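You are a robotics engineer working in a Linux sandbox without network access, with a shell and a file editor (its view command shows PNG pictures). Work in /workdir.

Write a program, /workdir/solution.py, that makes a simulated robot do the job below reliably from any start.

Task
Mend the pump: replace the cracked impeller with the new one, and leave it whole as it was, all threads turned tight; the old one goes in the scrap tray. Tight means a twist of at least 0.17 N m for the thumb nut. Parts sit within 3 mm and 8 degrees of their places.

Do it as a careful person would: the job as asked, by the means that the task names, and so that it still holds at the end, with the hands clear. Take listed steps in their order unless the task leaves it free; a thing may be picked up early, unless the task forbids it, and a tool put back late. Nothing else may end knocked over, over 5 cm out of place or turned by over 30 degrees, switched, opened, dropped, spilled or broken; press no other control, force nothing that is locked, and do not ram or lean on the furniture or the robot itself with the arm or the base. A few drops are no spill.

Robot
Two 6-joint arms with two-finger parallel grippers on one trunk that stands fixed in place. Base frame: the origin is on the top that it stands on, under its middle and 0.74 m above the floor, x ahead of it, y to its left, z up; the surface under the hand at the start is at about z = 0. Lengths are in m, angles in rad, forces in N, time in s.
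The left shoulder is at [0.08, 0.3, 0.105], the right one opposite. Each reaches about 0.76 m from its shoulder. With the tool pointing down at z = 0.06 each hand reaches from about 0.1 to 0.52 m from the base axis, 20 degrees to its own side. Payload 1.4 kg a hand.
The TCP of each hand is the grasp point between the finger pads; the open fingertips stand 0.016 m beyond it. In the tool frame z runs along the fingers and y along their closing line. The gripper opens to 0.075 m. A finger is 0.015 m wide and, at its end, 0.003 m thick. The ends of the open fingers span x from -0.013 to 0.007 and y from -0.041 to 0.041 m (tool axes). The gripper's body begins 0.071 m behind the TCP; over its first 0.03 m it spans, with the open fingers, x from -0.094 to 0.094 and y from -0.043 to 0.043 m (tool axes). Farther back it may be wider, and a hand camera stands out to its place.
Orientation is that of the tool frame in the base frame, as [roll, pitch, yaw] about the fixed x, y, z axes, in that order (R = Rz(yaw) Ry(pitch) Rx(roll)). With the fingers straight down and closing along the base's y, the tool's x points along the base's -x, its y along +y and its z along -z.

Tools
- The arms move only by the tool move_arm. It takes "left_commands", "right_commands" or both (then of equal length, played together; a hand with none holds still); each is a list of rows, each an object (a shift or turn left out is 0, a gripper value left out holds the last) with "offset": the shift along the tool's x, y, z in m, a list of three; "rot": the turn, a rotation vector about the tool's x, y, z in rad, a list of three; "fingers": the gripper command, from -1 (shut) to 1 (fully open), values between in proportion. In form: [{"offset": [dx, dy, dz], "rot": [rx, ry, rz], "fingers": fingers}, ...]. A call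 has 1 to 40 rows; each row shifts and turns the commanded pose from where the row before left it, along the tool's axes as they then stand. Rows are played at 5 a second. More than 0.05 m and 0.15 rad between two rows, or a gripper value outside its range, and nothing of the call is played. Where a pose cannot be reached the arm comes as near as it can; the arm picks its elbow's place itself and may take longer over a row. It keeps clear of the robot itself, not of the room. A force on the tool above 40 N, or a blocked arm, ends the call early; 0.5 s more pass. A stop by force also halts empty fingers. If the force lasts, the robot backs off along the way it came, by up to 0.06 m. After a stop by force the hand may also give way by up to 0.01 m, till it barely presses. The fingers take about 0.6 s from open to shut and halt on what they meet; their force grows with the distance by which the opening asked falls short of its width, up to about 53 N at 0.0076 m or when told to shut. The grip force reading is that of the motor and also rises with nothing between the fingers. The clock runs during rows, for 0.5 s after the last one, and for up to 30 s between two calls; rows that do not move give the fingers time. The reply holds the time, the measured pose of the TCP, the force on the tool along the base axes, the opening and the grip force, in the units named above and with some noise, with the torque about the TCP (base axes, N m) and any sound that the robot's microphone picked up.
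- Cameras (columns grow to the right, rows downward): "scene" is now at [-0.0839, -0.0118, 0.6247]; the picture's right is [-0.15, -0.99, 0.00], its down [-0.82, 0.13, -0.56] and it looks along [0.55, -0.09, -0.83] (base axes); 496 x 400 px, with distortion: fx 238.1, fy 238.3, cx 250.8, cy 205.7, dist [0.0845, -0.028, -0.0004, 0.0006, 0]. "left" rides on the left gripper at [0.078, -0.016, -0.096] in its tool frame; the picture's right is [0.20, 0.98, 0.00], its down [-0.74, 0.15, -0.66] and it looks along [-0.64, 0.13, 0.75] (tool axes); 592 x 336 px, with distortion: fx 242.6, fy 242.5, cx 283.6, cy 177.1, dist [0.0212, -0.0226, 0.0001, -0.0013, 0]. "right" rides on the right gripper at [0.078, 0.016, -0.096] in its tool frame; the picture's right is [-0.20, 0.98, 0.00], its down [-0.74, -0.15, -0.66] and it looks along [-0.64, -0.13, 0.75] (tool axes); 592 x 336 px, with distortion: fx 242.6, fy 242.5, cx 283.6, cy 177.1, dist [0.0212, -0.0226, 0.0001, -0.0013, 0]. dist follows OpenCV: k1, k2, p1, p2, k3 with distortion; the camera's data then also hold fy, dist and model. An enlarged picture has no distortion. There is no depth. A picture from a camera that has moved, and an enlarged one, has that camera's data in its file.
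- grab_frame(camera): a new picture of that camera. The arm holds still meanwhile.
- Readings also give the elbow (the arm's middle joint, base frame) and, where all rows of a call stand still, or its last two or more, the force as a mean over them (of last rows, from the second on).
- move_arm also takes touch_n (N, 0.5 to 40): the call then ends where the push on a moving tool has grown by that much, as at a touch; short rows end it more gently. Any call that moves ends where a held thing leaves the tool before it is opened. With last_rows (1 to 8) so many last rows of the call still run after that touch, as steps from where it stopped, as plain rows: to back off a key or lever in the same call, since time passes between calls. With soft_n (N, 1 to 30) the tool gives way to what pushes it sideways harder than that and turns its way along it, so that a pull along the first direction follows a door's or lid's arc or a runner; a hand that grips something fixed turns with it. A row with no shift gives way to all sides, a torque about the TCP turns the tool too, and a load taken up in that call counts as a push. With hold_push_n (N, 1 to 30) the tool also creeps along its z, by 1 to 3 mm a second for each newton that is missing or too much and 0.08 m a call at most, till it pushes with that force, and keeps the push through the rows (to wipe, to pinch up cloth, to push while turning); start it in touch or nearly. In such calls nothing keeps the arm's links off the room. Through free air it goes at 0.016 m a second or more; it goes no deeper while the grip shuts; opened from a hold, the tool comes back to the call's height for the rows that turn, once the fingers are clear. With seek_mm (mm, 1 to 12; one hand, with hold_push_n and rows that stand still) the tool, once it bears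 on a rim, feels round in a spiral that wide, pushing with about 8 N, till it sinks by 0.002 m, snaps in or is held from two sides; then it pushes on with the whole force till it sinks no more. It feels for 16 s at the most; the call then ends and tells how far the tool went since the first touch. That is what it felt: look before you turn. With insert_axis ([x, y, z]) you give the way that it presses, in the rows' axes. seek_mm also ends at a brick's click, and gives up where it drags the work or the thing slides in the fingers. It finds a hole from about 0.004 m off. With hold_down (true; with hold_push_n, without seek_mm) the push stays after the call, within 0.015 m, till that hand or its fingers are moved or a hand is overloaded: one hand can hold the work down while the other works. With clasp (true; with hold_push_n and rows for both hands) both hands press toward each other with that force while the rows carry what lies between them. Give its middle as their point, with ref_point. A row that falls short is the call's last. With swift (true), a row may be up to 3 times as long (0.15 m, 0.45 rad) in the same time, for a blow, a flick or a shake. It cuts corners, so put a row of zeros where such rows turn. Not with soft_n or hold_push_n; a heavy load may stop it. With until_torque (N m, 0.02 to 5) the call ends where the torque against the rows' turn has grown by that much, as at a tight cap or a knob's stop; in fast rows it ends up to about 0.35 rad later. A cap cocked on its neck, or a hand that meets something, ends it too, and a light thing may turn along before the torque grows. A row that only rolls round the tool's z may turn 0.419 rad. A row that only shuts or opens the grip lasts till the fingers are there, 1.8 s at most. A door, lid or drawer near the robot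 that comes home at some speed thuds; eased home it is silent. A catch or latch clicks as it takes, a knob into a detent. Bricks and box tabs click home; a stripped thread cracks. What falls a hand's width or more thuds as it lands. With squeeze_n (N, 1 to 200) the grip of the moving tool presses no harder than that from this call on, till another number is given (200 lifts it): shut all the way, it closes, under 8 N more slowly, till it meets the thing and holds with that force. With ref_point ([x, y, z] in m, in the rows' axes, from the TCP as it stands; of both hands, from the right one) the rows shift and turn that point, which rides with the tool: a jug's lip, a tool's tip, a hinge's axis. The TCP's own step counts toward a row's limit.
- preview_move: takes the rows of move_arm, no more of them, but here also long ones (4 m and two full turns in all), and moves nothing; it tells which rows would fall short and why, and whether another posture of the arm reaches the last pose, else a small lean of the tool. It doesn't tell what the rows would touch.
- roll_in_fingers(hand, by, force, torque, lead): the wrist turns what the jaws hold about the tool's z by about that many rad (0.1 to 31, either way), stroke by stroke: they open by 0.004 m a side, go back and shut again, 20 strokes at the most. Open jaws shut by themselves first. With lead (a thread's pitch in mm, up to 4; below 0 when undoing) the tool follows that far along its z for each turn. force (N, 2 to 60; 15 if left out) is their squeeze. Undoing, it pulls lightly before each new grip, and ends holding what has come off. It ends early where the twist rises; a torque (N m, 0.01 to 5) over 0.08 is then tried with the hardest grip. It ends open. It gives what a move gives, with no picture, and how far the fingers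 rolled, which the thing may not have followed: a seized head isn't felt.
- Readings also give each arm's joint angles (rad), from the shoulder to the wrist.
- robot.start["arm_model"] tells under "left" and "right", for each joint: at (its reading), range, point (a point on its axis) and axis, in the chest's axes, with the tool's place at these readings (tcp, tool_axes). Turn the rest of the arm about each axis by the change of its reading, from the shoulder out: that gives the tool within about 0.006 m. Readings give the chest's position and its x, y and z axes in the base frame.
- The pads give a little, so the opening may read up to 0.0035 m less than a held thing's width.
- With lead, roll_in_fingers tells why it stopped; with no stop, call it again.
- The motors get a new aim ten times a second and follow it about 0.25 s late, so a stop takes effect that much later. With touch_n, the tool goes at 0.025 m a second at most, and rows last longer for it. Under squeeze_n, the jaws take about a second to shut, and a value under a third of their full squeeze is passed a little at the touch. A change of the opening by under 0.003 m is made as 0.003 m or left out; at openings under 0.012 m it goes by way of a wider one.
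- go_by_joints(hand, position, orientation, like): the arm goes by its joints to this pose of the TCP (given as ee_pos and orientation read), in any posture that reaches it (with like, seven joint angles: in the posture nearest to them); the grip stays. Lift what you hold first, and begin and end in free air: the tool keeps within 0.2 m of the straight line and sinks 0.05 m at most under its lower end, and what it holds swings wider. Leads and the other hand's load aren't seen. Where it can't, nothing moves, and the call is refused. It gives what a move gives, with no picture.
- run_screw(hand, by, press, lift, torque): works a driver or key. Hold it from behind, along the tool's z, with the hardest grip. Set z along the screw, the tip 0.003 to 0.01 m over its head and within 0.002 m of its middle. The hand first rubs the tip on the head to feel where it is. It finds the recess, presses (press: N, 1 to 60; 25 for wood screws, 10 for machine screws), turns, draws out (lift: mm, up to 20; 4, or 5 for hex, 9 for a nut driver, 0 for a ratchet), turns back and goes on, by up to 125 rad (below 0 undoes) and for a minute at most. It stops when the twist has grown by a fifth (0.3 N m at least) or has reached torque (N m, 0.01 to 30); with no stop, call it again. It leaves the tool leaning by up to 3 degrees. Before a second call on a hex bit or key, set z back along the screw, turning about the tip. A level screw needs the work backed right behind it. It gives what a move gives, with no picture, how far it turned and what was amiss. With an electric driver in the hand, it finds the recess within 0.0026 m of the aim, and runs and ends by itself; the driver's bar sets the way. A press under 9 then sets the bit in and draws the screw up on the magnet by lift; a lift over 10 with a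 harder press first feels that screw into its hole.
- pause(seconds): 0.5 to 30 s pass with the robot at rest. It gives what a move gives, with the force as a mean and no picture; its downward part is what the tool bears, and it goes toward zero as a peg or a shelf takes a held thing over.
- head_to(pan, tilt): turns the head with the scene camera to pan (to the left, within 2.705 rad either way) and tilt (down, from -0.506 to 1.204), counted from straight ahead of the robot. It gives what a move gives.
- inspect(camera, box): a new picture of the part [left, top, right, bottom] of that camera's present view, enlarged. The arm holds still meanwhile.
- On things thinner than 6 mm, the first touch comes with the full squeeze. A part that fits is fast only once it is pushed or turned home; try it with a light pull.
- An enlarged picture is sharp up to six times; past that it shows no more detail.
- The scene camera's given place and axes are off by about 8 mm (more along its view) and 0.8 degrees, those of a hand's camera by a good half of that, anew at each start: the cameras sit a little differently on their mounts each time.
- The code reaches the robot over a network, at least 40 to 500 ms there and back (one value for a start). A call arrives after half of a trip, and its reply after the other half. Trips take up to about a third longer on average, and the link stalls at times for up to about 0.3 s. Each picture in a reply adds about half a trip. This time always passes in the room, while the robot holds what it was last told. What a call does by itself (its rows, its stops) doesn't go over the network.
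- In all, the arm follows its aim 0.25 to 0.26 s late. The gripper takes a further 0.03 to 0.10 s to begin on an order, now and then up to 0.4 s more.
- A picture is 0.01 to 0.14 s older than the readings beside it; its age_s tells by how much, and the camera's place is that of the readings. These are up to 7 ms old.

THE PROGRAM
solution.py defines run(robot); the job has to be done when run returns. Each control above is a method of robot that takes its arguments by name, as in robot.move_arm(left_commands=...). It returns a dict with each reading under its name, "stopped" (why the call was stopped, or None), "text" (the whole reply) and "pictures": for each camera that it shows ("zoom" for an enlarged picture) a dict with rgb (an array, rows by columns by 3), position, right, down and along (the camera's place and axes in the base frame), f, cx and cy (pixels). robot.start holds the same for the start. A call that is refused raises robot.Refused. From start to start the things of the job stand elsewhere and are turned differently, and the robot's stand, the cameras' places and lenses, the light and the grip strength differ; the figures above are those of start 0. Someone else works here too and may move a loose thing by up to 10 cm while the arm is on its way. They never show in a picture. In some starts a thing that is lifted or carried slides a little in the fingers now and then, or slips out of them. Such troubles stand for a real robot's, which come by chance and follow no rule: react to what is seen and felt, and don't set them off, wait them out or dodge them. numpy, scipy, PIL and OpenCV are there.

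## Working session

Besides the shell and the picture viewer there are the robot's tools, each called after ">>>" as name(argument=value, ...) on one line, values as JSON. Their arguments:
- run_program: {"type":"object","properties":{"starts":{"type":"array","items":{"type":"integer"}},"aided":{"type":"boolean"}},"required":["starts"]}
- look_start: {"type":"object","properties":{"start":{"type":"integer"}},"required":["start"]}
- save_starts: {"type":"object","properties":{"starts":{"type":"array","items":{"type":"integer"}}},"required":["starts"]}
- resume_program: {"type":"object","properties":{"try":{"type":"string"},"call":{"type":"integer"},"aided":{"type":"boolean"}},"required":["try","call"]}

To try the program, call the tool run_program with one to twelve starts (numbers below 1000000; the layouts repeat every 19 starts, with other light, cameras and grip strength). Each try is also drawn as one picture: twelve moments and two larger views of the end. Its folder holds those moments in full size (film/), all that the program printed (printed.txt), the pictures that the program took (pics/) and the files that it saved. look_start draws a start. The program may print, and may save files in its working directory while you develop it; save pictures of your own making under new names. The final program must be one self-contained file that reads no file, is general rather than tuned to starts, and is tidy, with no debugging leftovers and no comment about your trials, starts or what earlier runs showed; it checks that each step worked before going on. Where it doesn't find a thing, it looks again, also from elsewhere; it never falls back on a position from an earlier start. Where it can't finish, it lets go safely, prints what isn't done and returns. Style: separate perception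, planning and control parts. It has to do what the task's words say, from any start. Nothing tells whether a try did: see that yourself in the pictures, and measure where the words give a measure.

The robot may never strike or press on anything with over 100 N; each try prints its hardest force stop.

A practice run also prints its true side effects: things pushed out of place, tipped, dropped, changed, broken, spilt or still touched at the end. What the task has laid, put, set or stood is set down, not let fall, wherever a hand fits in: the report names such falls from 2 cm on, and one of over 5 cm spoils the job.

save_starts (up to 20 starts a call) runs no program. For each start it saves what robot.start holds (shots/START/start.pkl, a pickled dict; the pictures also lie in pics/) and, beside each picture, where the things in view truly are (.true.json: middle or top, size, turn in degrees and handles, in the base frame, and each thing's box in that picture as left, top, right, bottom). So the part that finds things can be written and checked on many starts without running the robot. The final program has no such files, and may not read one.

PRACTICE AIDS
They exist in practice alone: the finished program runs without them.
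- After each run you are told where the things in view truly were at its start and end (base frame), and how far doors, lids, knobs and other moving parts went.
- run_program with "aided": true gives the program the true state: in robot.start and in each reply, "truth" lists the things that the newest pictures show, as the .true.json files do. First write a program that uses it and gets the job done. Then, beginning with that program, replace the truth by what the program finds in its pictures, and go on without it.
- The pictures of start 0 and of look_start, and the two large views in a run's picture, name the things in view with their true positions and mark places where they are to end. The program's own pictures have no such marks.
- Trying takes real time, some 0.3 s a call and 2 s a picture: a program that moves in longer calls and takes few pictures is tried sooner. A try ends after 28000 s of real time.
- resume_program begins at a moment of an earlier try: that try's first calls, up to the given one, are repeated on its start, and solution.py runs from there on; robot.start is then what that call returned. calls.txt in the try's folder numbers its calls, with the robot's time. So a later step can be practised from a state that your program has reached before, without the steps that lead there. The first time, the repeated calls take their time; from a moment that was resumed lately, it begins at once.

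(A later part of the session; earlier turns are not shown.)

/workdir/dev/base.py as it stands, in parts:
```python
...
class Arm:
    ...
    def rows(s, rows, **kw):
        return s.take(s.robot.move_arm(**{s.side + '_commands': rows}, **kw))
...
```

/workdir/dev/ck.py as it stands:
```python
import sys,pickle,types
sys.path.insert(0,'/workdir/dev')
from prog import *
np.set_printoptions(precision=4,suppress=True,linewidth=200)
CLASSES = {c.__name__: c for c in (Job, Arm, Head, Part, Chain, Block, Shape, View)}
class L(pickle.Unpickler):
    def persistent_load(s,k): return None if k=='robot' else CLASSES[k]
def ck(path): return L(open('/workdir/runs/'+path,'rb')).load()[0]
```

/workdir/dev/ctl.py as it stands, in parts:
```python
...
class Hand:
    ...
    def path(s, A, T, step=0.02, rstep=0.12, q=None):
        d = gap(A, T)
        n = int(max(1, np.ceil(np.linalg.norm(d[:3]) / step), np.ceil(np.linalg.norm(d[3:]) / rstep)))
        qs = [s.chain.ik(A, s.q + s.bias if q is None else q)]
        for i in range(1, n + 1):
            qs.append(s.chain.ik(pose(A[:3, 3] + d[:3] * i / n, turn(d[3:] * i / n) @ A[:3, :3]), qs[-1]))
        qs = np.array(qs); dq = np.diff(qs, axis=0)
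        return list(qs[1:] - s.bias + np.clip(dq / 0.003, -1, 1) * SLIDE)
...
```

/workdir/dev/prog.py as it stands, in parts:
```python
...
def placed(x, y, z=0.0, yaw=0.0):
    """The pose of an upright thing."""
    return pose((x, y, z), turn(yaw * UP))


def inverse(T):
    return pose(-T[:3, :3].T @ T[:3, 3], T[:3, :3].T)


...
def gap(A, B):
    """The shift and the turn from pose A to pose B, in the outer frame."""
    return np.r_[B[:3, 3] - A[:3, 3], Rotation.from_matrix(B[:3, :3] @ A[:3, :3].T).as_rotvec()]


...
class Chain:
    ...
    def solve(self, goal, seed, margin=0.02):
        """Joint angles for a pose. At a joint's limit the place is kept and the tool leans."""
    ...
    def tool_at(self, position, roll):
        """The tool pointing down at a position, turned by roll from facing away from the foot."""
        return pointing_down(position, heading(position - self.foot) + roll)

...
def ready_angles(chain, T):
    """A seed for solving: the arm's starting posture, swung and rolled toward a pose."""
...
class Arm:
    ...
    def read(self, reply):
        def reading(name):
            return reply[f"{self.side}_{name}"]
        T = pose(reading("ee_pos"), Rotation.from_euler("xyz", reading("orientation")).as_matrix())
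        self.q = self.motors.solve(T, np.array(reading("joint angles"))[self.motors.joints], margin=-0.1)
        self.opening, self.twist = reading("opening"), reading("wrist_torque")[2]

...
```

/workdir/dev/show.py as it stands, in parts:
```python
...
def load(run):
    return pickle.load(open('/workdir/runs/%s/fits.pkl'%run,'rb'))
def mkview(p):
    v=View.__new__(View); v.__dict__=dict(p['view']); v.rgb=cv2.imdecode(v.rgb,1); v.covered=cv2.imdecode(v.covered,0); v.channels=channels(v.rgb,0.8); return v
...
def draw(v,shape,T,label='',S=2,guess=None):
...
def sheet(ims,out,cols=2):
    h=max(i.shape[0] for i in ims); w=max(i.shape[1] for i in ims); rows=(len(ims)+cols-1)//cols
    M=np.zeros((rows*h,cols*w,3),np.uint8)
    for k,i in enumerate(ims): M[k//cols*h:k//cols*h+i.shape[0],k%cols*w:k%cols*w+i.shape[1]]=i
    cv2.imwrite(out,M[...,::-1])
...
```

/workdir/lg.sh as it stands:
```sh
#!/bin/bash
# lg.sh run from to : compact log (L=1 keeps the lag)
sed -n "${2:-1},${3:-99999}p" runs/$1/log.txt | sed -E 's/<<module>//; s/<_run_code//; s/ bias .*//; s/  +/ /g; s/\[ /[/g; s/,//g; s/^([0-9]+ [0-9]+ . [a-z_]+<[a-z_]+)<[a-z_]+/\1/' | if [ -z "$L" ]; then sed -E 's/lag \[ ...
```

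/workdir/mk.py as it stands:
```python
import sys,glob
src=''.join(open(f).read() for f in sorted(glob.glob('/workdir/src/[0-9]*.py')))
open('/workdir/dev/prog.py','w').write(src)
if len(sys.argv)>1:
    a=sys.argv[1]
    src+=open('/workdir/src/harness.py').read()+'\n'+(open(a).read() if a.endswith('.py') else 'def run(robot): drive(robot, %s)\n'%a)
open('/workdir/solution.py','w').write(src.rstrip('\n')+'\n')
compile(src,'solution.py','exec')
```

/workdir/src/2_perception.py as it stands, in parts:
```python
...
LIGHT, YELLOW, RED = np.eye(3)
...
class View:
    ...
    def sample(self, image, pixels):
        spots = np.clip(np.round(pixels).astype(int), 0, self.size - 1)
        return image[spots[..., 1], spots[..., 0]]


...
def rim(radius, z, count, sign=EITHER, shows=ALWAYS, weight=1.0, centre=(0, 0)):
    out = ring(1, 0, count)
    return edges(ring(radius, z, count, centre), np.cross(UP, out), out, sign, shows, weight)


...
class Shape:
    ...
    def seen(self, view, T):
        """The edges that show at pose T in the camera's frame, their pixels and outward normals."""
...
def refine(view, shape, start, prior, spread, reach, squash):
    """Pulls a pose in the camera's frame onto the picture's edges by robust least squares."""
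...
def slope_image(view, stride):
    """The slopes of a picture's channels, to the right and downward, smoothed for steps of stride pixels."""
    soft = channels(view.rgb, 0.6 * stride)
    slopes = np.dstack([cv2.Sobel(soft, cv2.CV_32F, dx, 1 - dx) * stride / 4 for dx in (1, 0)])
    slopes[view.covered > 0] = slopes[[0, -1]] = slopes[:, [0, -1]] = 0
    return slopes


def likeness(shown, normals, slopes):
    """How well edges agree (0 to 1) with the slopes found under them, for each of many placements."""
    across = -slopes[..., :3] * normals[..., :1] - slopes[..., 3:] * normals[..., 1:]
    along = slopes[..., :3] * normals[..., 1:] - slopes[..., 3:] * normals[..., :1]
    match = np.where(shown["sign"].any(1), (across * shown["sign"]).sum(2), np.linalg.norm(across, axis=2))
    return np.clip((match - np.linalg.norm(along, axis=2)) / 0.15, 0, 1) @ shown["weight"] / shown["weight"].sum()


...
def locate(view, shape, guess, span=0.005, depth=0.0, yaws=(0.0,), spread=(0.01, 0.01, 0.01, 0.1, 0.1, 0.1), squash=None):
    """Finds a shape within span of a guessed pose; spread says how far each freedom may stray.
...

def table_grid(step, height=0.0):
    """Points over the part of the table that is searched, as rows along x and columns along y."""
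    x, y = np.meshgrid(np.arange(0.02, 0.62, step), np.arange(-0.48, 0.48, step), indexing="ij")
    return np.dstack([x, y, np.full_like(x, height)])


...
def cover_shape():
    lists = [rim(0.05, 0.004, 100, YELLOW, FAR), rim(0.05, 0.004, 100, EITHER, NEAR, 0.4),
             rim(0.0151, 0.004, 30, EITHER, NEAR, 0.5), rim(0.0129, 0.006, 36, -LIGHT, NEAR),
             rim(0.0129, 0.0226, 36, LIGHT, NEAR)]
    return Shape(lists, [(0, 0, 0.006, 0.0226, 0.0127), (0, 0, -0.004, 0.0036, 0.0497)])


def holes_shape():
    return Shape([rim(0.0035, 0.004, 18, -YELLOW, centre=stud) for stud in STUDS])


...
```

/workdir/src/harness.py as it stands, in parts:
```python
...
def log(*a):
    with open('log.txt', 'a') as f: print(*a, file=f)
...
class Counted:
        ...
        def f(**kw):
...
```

```bash
cd /workdir && n=$(grep -n "STEP 9" runs/024_start16/log.txt | cut -d: -f1); L=1 ./lg.sh 024_start16 $((n+18)) $((n+110)) | grep -v "^ T" | grep -v " fit " | cut -c1-170 | head -50; python - <<'E'
import sys; sys.path.insert(0,'/workdir/dev')
from ck import *
j=ck('024_start16/ck_8.pkl'); a=j.worker
print(a.q,a.errors,a.motors.rest-a.chain.rest,a.motors.low,a.motors.high,j.pump[:3,3])
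T=a.chain.tool_at(np.array([.256,.091,.116]),2.05); print(a.chain.solve(T,ready_angles(a.chain,T)))
E
```

```text
 corrected [-0.9 -0.5 -0.6] [-0.2 0.3 -0.4]
420 643 l move<hover [253.8 91.9 114.9] [0.7 -0.4] roll 2.05 lag [-11 -10 3 -8 2 -10] f [1.3 -0.6 0.0] mz -0.01 w 0.0216 part [253.9 91.4 90.9]
421 644 l settle<hover [254.5 91.4 116.7] [1.3 -0.5] roll 2.09 lag [-6 -3 -4 2 6 -2] f [1.3 -1.1 -0.1] mz -0.02 w 0.0216 part [254.8 90.9 92.7]
422 646 l settle<hover [254.8 92.0 114.8] [1.4 -0.5] roll 2.06 lag [-8 10 -3 -6 -1 -12] f [-0.9 0.1 0.0] mz -0.03 w 0.0216 part [255.1 91.5 90.8]
423 647 l settle<hover [254.2 90.4 116.6] [1.7 -0.8] roll 2.09 lag [-7 -5 -2 0 1 -7] f [1.1 -0.7 0.1] mz -0.04 w 0.0216 part [254.7 89.7 92.6]
424 648 l settle<hover [254.5 91.7 115.4] [1.6 -0.6] roll 2.09 lag [-9 13 -5 2 -1 -14] f [-0.3 -0.1 0.9] mz 0.03 w 0.0216 part [254.9 91.0 91.4]
425 649 l settle<hover [255.1 91.5 114.7] [2.1 -0.4] roll 2.07 lag [-4 0 -2 -4 4 -16] f [1.3 -0.6 1.2] mz 0.03 w 0.0216 part [255.7 91.0 90.7]
426 650 l settle<hover [254.1 91.6 114.7] [1.5 -0.9] roll 2.08 lag [-14 0 -2 -2 -11 -15] f [-0.4 -1.6 -0.4] mz 0.04 w 0.0216 part [254.4 90.8 90.7]
 corrected [0.2 0.3 0.1] [-0.0 0.0 -0.1]
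428 652 l settle<hover [254.8 92.0 116.6] [2.0 -1.0] roll 2.10 lag [-3 -3 -3 1 6 -1] f [0.5 -1.5 0.4] mz -0.01 w 0.0216 part [255.4 91.3 92.4]
429 653 l settle<hover [254.9 92.1 113.8] [1.2 0.3] roll 2.06 lag [-2 10 -16 10 4 -12] f [-2.1 1.7 -1.5] mz 0.01 w 0.0216 part [255.2 91.9 89.6]
430 654 l settle<hover [255.4 91.5 117.1] [1.7 -0.1] roll 2.09 lag [-2 -7 1 -2 0 -4] f [2.5 -0.2 0.1] mz 0.0 w 0.0216 part [255.9 91.1 92.9]
 corrected [0.9 1.0 -0.1] [-0.0 0.0 0.2]
432 656 l dip<mate [254.6 91.7 110.3] [0.5 0.7] roll 2.09 lag [-5 33 -5 2 2 -4] f [-1.5 1.7 3.3] mz -0.03 w 0.0216 part [254.5 91.5 86.3]
433 657 l slide<mate [255.4 92.2 110.5] [0.4 0.5] roll 2.09 lag [-7 17 17 -20 -9 -13] f [0.6 -0.2 5.9] mz 0.04 w 0.0216 part [255.4 91.9 86.5]
434 658 l relax<slide [254.8 91.7 111.0] [0.5 0.6] roll 2.09 lag [-4 1 2 -2 -2 -2] f [-0.1 0.5 -0.6] mz 0.0 w 0.0216 part [254.7 91.4 87.0]
435 659 l slide<mate [254.2 92.0 113.2] [0.0 0.7] roll 2.06 lag [-9 11 -15 6 -6 -14] f [-1.9 1.6 -0.9] mz 0.0 w 0.0216 part [253.9 91.7 89.2]
436 660 l slide<mate [254.5 92.1 114.7] [0.1 0.6] roll 2.06 lag [-8 5 -16 8 1 -14] f [0.0 0.5 -1.2] mz 0.03 w 0.0216 part [254.3 91.8 90.7]
437 662 l slide<mate [254.4 91.9 114.7] [0.1 0.6] roll 2.06 lag [-8 8 -16 6 -1 -14] f [-0.8 -0.5 -1.2] mz 0.02 w 0.0216 part [254.2 91.6 90.7]
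438 662 l relax<slide [253.8 91.1 114.5] [0.1 0.6] roll 2.06 lag [-4 -1 0 1 0 -2] f [1.3 -1.1 0.3] mz -0.02 w 0.0216 part [253.6 90.8 90.5]
 corrected [-0.1 -0.2 0.2] [-0.0 -0.0 -0.0]
440 664 l settle<hover [255.5 92.1 117.4] [1.1 0.8] roll 2.09 lag [-3 -4 -1 -2 3 -1] f [2.1 -0.9 0.3] mz -0.03 w 0.0216 part [255.7 91.7 93.6]
 corrected [-0.0 0.1 -0.2] [-0.0 0.0 0.1]
442 666 l dip<mate [253.9 91.6 110.2] [-0.0 1.6] roll 2.09 lag [-4 35 -6 3 3 -3] f [-1.3 0.9 4.0] mz 0.0 w 0.0216 part [253.7 91.4 86.6]
443 667 l slide<mate [254.8 92.8 110.7] [0.8 0.6] roll 2.09 lag [-9 1 15 -19 -12 -10] f [0.2 -1.4 4.0] mz 0.01 w 0.0216 part [254.8 92.1 87.1]
444 668 l relax<slide [253.8 92.0 111.0] [0.9 0.7] roll 2.09 lag [-6 2 0 -1 -3 -4] f [0.4 -0.9 1.1] mz -0.04 w 0.0216 part [253.9 91.4 87.4]
445 669 l slide<mate [254.1 92.4 112.2] [0.3 0.6] roll 2.06 lag [-9 14 -22 13 -7 -10] f [-2.3 1.2 -1.7] mz 0.05 w 0.0216 part [253.9 91.8 88.6]
446 670 l slide<mate [253.8 92.5 113.0] [0.2 0.8] roll 2.06 lag [-10 12 -22 12 -2 -10] f [-1.2 0.9 -0.8] mz 0.01 w 0.0216 part [253.6 92.0 89.4]
447 671 l relax<slide [252.2 91.9 112.3] [0.2 0.8] roll 2.06 lag [-5 2 -4 2 0 -1] f [2.5 -1.3 1.6] mz 0.01 w 0.0216 part [251.9 91.4 88.7]
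 corrected [0.2 0.2 0.1] [0.1 -0.1 -0.0]
449 673 l move<hover [256.0 92.1 116.3] [1.4 0.1] roll 2.05 lag [-10 -6 -3 -7 3 -6] f [1.0 -1.0 -0.6] mz -0.01 w 0.0216 part [256.2 91.3 92.8]
450 674 l settle<hover [255.4 92.8 114.7] [1.6 0.5] roll 2.06 lag [-5 3 -8 3 5 1] f [0.8 -0.9 0.8] mz -0.03 w 0.0216 part [255.7 92.0 91.1]
451 675 l settle<hover [255.2 93.4 116.1] [1.9 0.4] roll 2.09 lag [-2 -2 -6 0 7 0] f [0.8 -0.3 0.3] mz -0.02 w 0.0216 part [255.6 92.6 92.5]
452 676 l settle<hover [255.3 92.0 115.5] [1.8 -0.5] roll 2.06 lag [-13 16 -5 -3 -8 -19] f [-1.2 0.2 -0.5] mz 0.02 w 0.0216 part [255.7 90.8 91.9]
453 677 l settle<hover [255.0 92.8 114.3] [1.9 0.0] roll 2.08 lag [-5 1 -3 -2 6 -1] f [0.8 -1.0 0.2] mz -0.03 w 0.0216 part [255.4 91.9 90.8]
454 678 l settle<hover [255.1 92.6 114.6] [1.8 -0.6] roll 2.06 lag [-12 0 -1 -7 -9 -9] f [-0.5 -1.2 -0.5] mz 0.01 w 0.0216 part [255.5 91.4 91.1]
455 680 l settle<hover [255.9 92.9 114.1] [2.0 -0.1] roll 2.08 lag [-4 0 -1 -1 4 3] f [1.6 -0.9 1.0] mz -0.01 w 0.0216 part [256.4 91.9 90.5]
 corrected [-0.3 -0.8 0.0] [-0.1 -0.0 -0.1]
457 681 l settle<hover [255.4 92.6 113.7] [1.6 -0.6] roll 2.08 lag [-11 1 -4 2 -8 -7] f [1.9 -1.6 0.7] mz 0.05 w 0.0216 part [255.7 91.3 90.2]
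458 682 l settle<hover [256.1 92.4 116.8] [2.3 -0.7] roll 2.09 lag [-4 -4 2 -1 6 3] f [1.4 -2.3 0.7] mz -0.02 w 0.0216 part [256.8 91.1 93.3]
459 683 l settle<hover [256.2 93.3 115.8] [2.5 -0.3] roll 2.08 lag [-3 15 -1 -1 3 -12] f [-0.3 0.7 0.6] mz 0.0 w 0.0216 part [257.0 92.2 92.3]
460 685 l settle<hover [256.2 93.1 112.7] [2.0 0.0] roll 2.09 lag [0 5 -4 2 2 1] f [0.1 0.2 0.6] mz -0.04 w 0.0216 part [256.7 92.1 89.2]
461 686 l settle<hover [255.0 93.8 114.4] [2.4 -0.2] roll 2.10 lag [-1 -4 -7 1 0 2] f [1.2 -0.2 -0.2] mz 0.0 w 0.0216 part [255.7 92.8 90.9]
462 687 l settle<hover [253.8 93.2 111.8] [0.8 0.1] roll 2.06 lag [-12 16 -27 14 -6 -16] f [-1.2 0.0 -1.3] mz 0.03 w 0.0216 part [253.9 92.3 88.3]
 corrected [-0.6 -0.3 0.4] [0.0 -0.0 -0.2]
464 688 l move<hover [254.5 92.6 113.5] [1.1 0.3] roll 2.06 lag [-11 -6 -17 0 3 -10] f [0.8 0.3 -0.8] mz 0.03 w 0.0216 part [254.6 91.8 89.9]
[0.677  0.3751 1.4023 1.3135 1.5535 1.0507] [-0.0079  0.0143 -0.006   0.0471  0.0177 -0.0563  0.0057  0.0027 -0.0018] [-0.0091  0.0143 -0.0059  0.0471  0.0184 -0.0579] [-2.5831 -1.5359  0.0349 -1.5359  0.0349 -2.0595] [3.0194 2.0595 3.0543 1.5359 3.1067 2.0595] [0.2767 0.056  0.    ]
[ 0.7002 -0.0331  1.8851  1.2341  1.5525  1.9613]
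```

```bash
cd /workdir && cat > dev/lags.py <<'E'
import sys,re,numpy as np
np.set_printoptions(precision=0,suppress=True,linewidth=200,formatter={'float':lambda x:'%4.0f'%x})
for run in sys.argv[1:]:
    print(run); rows={}; step=None
    for l in open('/workdir/runs/%s/log.txt'%run):
        if l.startswith('==='): step=int(l.split()[2])
        m=re.match(r'\d+ \d+ (.) (\w+)<?(\w*).* lag \[(.*?)\]',l)
        if m: rows.setdefault((step,m.group(1)),[]).append((m.group(2),np.array(m.group(4).split(),float)))
    for k,v in rows.items():
        a=np.array([x for n,x in v if n in('shut','relax','let_go')]); b=np.array([x for n,x in v if n in ('travel','move','swing_back','wind')])
        if len(a) and len(b): print('  ',k,'rest',len(a),a.mean(0),'| moving',b.min(0),b.max(0))
E
python dev/lags.py 024_start16 024_start4 024_start11 022_start0
```

```text
024_start16
   (1, 'l') rest 13 [  -1   -0   -1    1    1    1] | moving [  -9  -17  -14   -9   -6  -18] [   2   13   14   10    9   14]
   (2, 'l') rest 13 [  -3   -0   -2    2    0    1] | moving [ -11  -17  -32   -9   -5  -17] [   3   14   11   26    9   16]
   (3, 'l') rest 13 [  -2   -0   -2    2    1    1] | moving [ -11  -16  -30  -10   -6  -16] [   3    9   12   27   10   21]
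   (4, 'l') rest 4 [  -1   -4   -4    6   -0   -0] | moving [  -7    0  -23   -4  -10  -11] [   1   15    2   13    5    2]
   (5, 'r') rest 4 [  -0   -0    2   -2    0    0] | moving [  -4  -20  -18   -9   -8   -9] [   4   14   14   11    2    7]
   (6, 'l') rest 4 [   1    6   -0   -1   -0   -0] | moving [ -10  -18  -43   -8   -9   -6] [   4   33    9   38    8    3]
   (7, 'l') rest 6 [  -2   -6   -6    8   -1   -0] | moving [ -11  -26  -22  -12   -8  -11] [   0   19    6   21    4    2]
   (8, 'l') rest 12 [  -2    1   -3    4   -2   -5] | moving [ -15  -15  -24  -12  -21  -30] [   8   20   11   14    4    7]
   (9, 'l') rest 17 [  -5    1    0   -1   -1   -4] | moving [ -15  -16  -19   -8   -1  -16] [  -1   20    7   13    5   -1]
024_start4
   (1, 'l') rest 13 [  -0   -0   -0    0    1    2] | moving [  -5  -22  -19  -23   -7  -15] [   8   13   18   12   12   28]
   (2, 'l') rest 13 [  -1    1   -1    1    1    2] | moving [  -7  -18  -27  -16   -6  -13] [   8   13   20   22   11   26]
   (3, 'l') rest 13 [  -2    1   -1    1    1    1] | moving [  -9  -20  -23  -17   -4  -16] [   8   24   16   12   12   23]
   (4, 'l') rest 4 [   2   -4   -4    6    0    1] | moving [   2   -9   -8   -5   -4   -4] [  12   14    5    5   10    7]
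   (5, 'l') rest 4 [  -1    1   -0   -0    0    0] | moving [  -8  -11  -12   -7   -4  -11] [   6   21    0    4   11    8]
   (6, 'l') rest 9 [   0    3   -1   -1    2    0] | moving [  -5   -9  -23  -18   -5  -11] [   7   19    8    7    8   11]
   (7, 'l') rest 17 [  -1  -10   -9   13    1   -0] | moving [  -7  -12  -30   -9   -9   -9] [  11   17    3   16    7   12]
024_start11
   (1, 'l') rest 13 [  -1   -0   -2    2    1    2] | moving [  -7  -22  -30  -17   -9  -12] [   6    4   24   24   13   25]
   (2, 'l') rest 13 [   1   -0   -1    1    0    2] | moving [  -4  -23   -7  -17   -8  -12] [   8   13   18    4   12   30]
   (3, 'l') rest 13 [   0   -0   -1    0    1    2] | moving [  -6  -23  -22  -15  -11  -11] [   7    1   16   16   15   28]
   (4, 'l') rest 4 [   0   -6   -4    4   -2    0] | moving [ -11  -12  -12  -21   -7  -10] [   5   -4   28   10    4    7]
   (5, 'r') rest 4 [   0    1   -1   -0   -2    1] | moving [  -2  -17   -9   -8   -6   -4] [   6   10   16    4    5    8]
   (6, 'r') rest 4 [   0    4    4   -3    0    0] | moving [  -4  -17  -17   -8   -4   -5] [  10   17    9   10    5    8]
   (7, 'l') rest 17 [   0  -13   -6    3  -12    0] | moving [  -7  -42  -12  -17  -23   -9] [   3   16   17   14    3    7]
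022_start0
   (6, 'r') rest 5 [  -2    3    5   -5    3   -2] | moving [  -7  -21   -8  -16    0   -9] [   4   17   21    1    7    6]
   (7, 'r') rest 4 [  -0    1    0   -0    0    0] | moving [  -8  -23  -24   -9  -17  -11] [   9   14   10   23    7    6]
   (8, 'r') rest 13 [  -2   -0   -0   -1    1   -1] | moving [ -11  -20  -17  -19   -2  -20] [   2   17   17    6   11   35]
   (9, 'r') rest 12 [  -2   -1   -0   -2    2   -0] | moving [ -11  -24   -8  -24   -2  -15] [   4   15   23    3   15   35]
   (10, 'r') rest 12 [  -1   -1   -0   -1    1    0] | moving [  -8  -24  -18  -23    0  -16] [   6   12   31   10   15   28]
   (11, 'r') rest 2 [   0    0   -1   -0    1    2] | moving [  -2  -14  -12  -10    3  -10] [   4    8   15    6    8   10]
   (12, 'r') rest 2 [   2    0   -1    0    0    2] | moving [   3   -4  -10  -18    2    0] [  11    9   20    7    9    8]
   (13, 'r') rest 2 [   0    0    0    0    0    0] | moving [  -5    3  -12   -9    1  -11] [   5   12    9    7   10    8]
```

```bash
cd /workdir && python - <<'E'
p='src/2_perception.py'; s=open(p).read()
s=s.replace('''def table_grid(''','''def best_turn(view, marks, T, period):
    """The pose turned about its own axis so that the marks which tell its turn match the picture best."""
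    slopes, found = slope_image(view, 1.5), []
    for yaw in np.arange(-period / 2, period / 2, 0.015):
        shown, pixels, normals = marks.seen(view, inverse(view.pose) @ T @ placed(0, 0, 0, yaw))
        if len(shown):
            found.append((len(shown) * likeness(shown, normals, view.sample(slopes, pixels[None]))[0], yaw))
    return T @ placed(0, 0, 0, max(found + [(0, 0)])[1])


def table_grid(''')
s=s.replace("rim(0.0035, 0.004, 18, -YELLOW, centre=stud)","rim(0.0035, 0.004, 18, -0.7 * (YELLOW + LIGHT), centre=stud)")
open(p,'w').write(s)
E
python mk.py "last=14"; cat > /tmp/v.py <<'E'
import sys,json
sys.path.insert(0,'/workdir/dev')
from show import *
np.set_printoptions(precision=1,suppress=True,linewidth=200)
ims=[]
for run in ('024_start4','024_start11','024_start16','022_start0'):
    P=load(run); ks=[k for k,p in enumerate(P) if len(p['posts'])==2 and p['posts'][1][4]==.0497 and 'survey' not in p['tag']]
    ks=[k for k in ks if 'set_down' not in P[k]['tag']][:5]
    for k in ks:
        p=P[k]; v=mkview(p); sh=cover_shape()+holes_shape()
        T=best_turn(v,holes_shape(),p['fit'],2*np.pi/3); f=locate(v,sh,T,0.001,spread=(.003,.003,.003,.03,.03,.1))
        h=refine(v,holes_shape(),inverse(v.pose)@f.pose,inverse(v.pose)@f.pose,[1e-5]*6,2,None)
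        print(run,k,p['tag'][:12],'%.2f -> %.2f holes %.2f %d'%(p['support'],f.support,h.support,h.count),np.degrees(gap(p['fit'],T)[5]).round(1),np.degrees(gap(T,f.pose)[3:]),gap(T,f.pose)[:3]*1000)
        if k in ks[2:4] and len(ims)<6: ims.append(draw(v,sh,f.pose,S=1))
sheet(ims,'/tmp/a.png',3)
E
python /tmp/v.py
```

```text
024_start4 67 pick_up<put_ 0.69 -> 0.77 holes 0.39 54 -9.3 [ 0.1  0.  -0.1] [ 0.  0. -0.]
024_start4 68 pick_up<put_ 0.69 -> 0.82 holes 0.52 54 -9.3 [-0.   0.  -0.2] [ 0. -0.  0.]
024_start4 70 regard_grip< 0.63 -> 0.80 holes 0.57 36 -7.6 [ 0.  -0.  -0.8] [ 0. -0. -0.]
024_start4 72 regard_grip< 0.70 -> 0.81 holes 0.58 36 -8.4 [-0.  -0.  -0.1] [ 0.  -0.1 -0. ]
024_start4 74 regard_grip< 0.70 -> 0.85 holes 0.61 36 -10.1 [0.  0.1 0.5] [ 0.  -0.  -0.1]
024_start11 48 pick_up<put_ 0.76 -> 0.78 holes 0.33 48 16.5 [ 0.3  0.  -1. ] [ 0. -0. -0.]
024_start11 49 pick_up<put_ 0.64 -> 0.79 holes 0.43 54 17.3 [-0.1 -0.   0.3] [0. 0. 0.]
024_start11 51 regard_grip< 0.64 -> 0.79 holes 0.50 36 17.3 [-0.   0.  -0.2] [ 0.  0. -0.]
024_start11 53 regard_grip< 0.66 -> 0.77 holes 0.48 46 15.6 [ 0.1  0.1 -0.1] [ 0.1 -0.  -0. ]
024_start11 55 regard_grip< 0.66 -> 0.75 holes 0.50 46 13.9 [ 0.  0. -0.] [ 0.1  0.  -0. ]
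024_start16 50 pick_up<put_ 0.78 -> 0.81 holes 0.50 46 1.0 [-0.   0.1  0.1] [0. 0. 0.]
024_start16 51 pick_up<put_ 0.74 -> 0.81 holes 0.49 47 1.0 [-0.1  0.1  0.1] [ 0.  0. -0.]
024_start16 53 regard_grip< 0.75 -> 0.83 holes 0.63 36 0.2 [-0.  -0.   0.1] [ 0. -0.  0.]
024_start16 55 regard_grip< 0.75 -> 0.87 holes 0.64 36 1.0 [ 0.  -0.   0.4] [-0. -0.  0.]
024_start16 57 regard_grip< 0.74 -> 0.87 holes 0.69 36 1.9 [ 0.  -0.  -0.7] [ 0. -0.  0.]
022_start0 8 pick_up<put_ 0.70 -> 0.75 holes 0.35 54 -2.4 [-0.2  0.  -0.4] [0.1 0.  0.1]
022_start0 9 pick_up<put_ 0.67 -> 0.75 holes 0.39 54 -2.4 [-0.   0.1  0.1] [0.1 0.  0. ]
022_start0 11 regard_grip< 0.72 -> 0.77 holes 0.53 36 -0.7 [-0.  -0.1 -0.3] [ 0.1 -0.  -0. ]
022_start0 13 regard_grip< 0.70 -> 0.79 holes 0.46 37 -1.6 [ 0. -0. -0.] [ 0.2 -0.1 -0.2]
022_start0 15 regard_grip< 0.73 -> 0.80 holes 0.54 37 0.2 [ 0.1 -0.1  0. ] [ 0.1 -0.1 -0.1]
```

View /tmp/a.png

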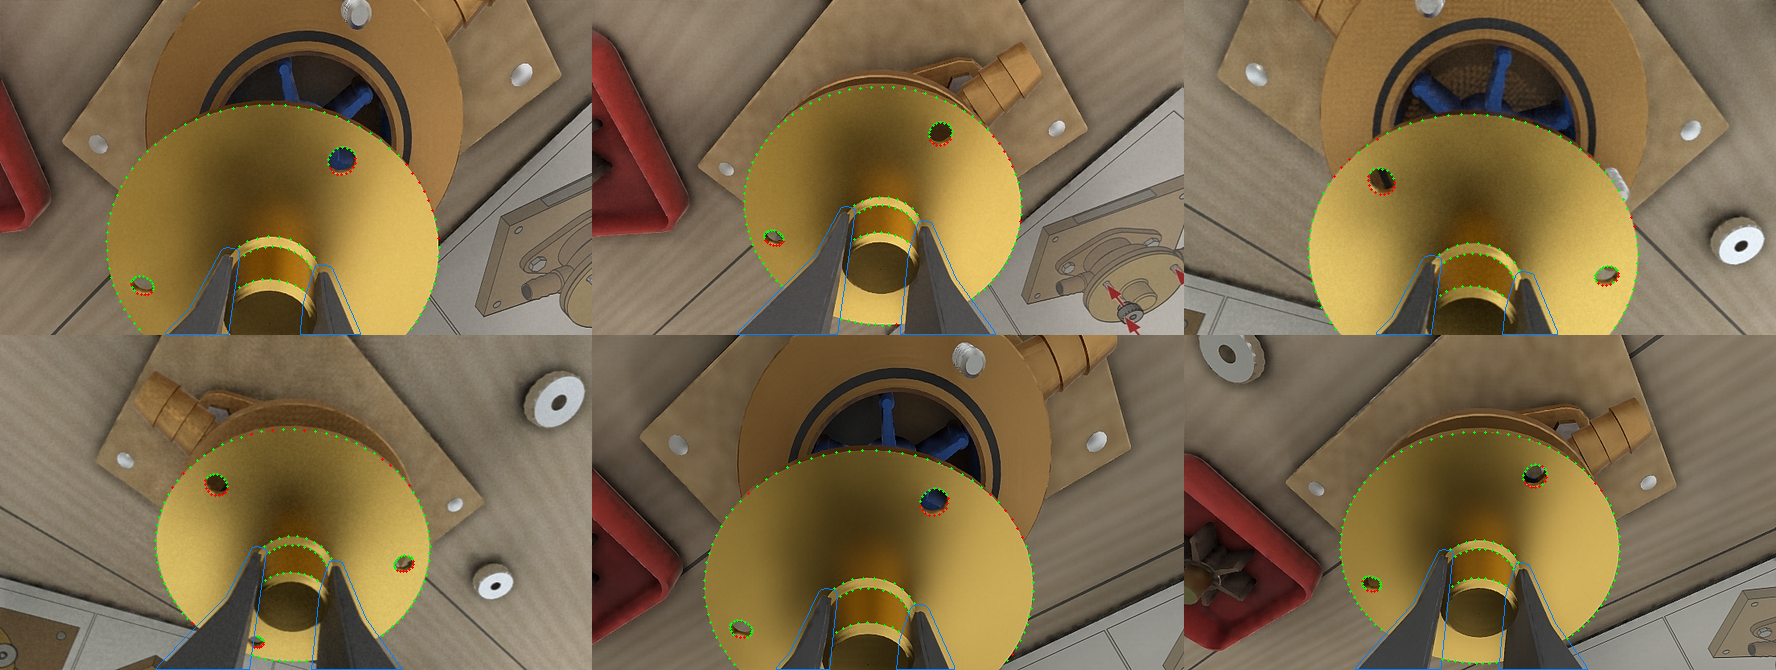

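```bash
cd /workdir && ls && wc -l src/* harness.py mk.py && cat src/1_geometry.py src/2_perception.py
```

```text
build.py
dev
kin0.py
lg.sh
mk.py
mont.py
pics
runs
shots
solution.py
src
start0
  101 src/1_geometry.py
  404 src/2_perception.py
  181 src/3_planning.py
  233 src/4_control.py
  504 src/5_job.py
   97 src/harness.py
    8 mk.py
 1528 totalwc: harness.py: No such file or directory
```

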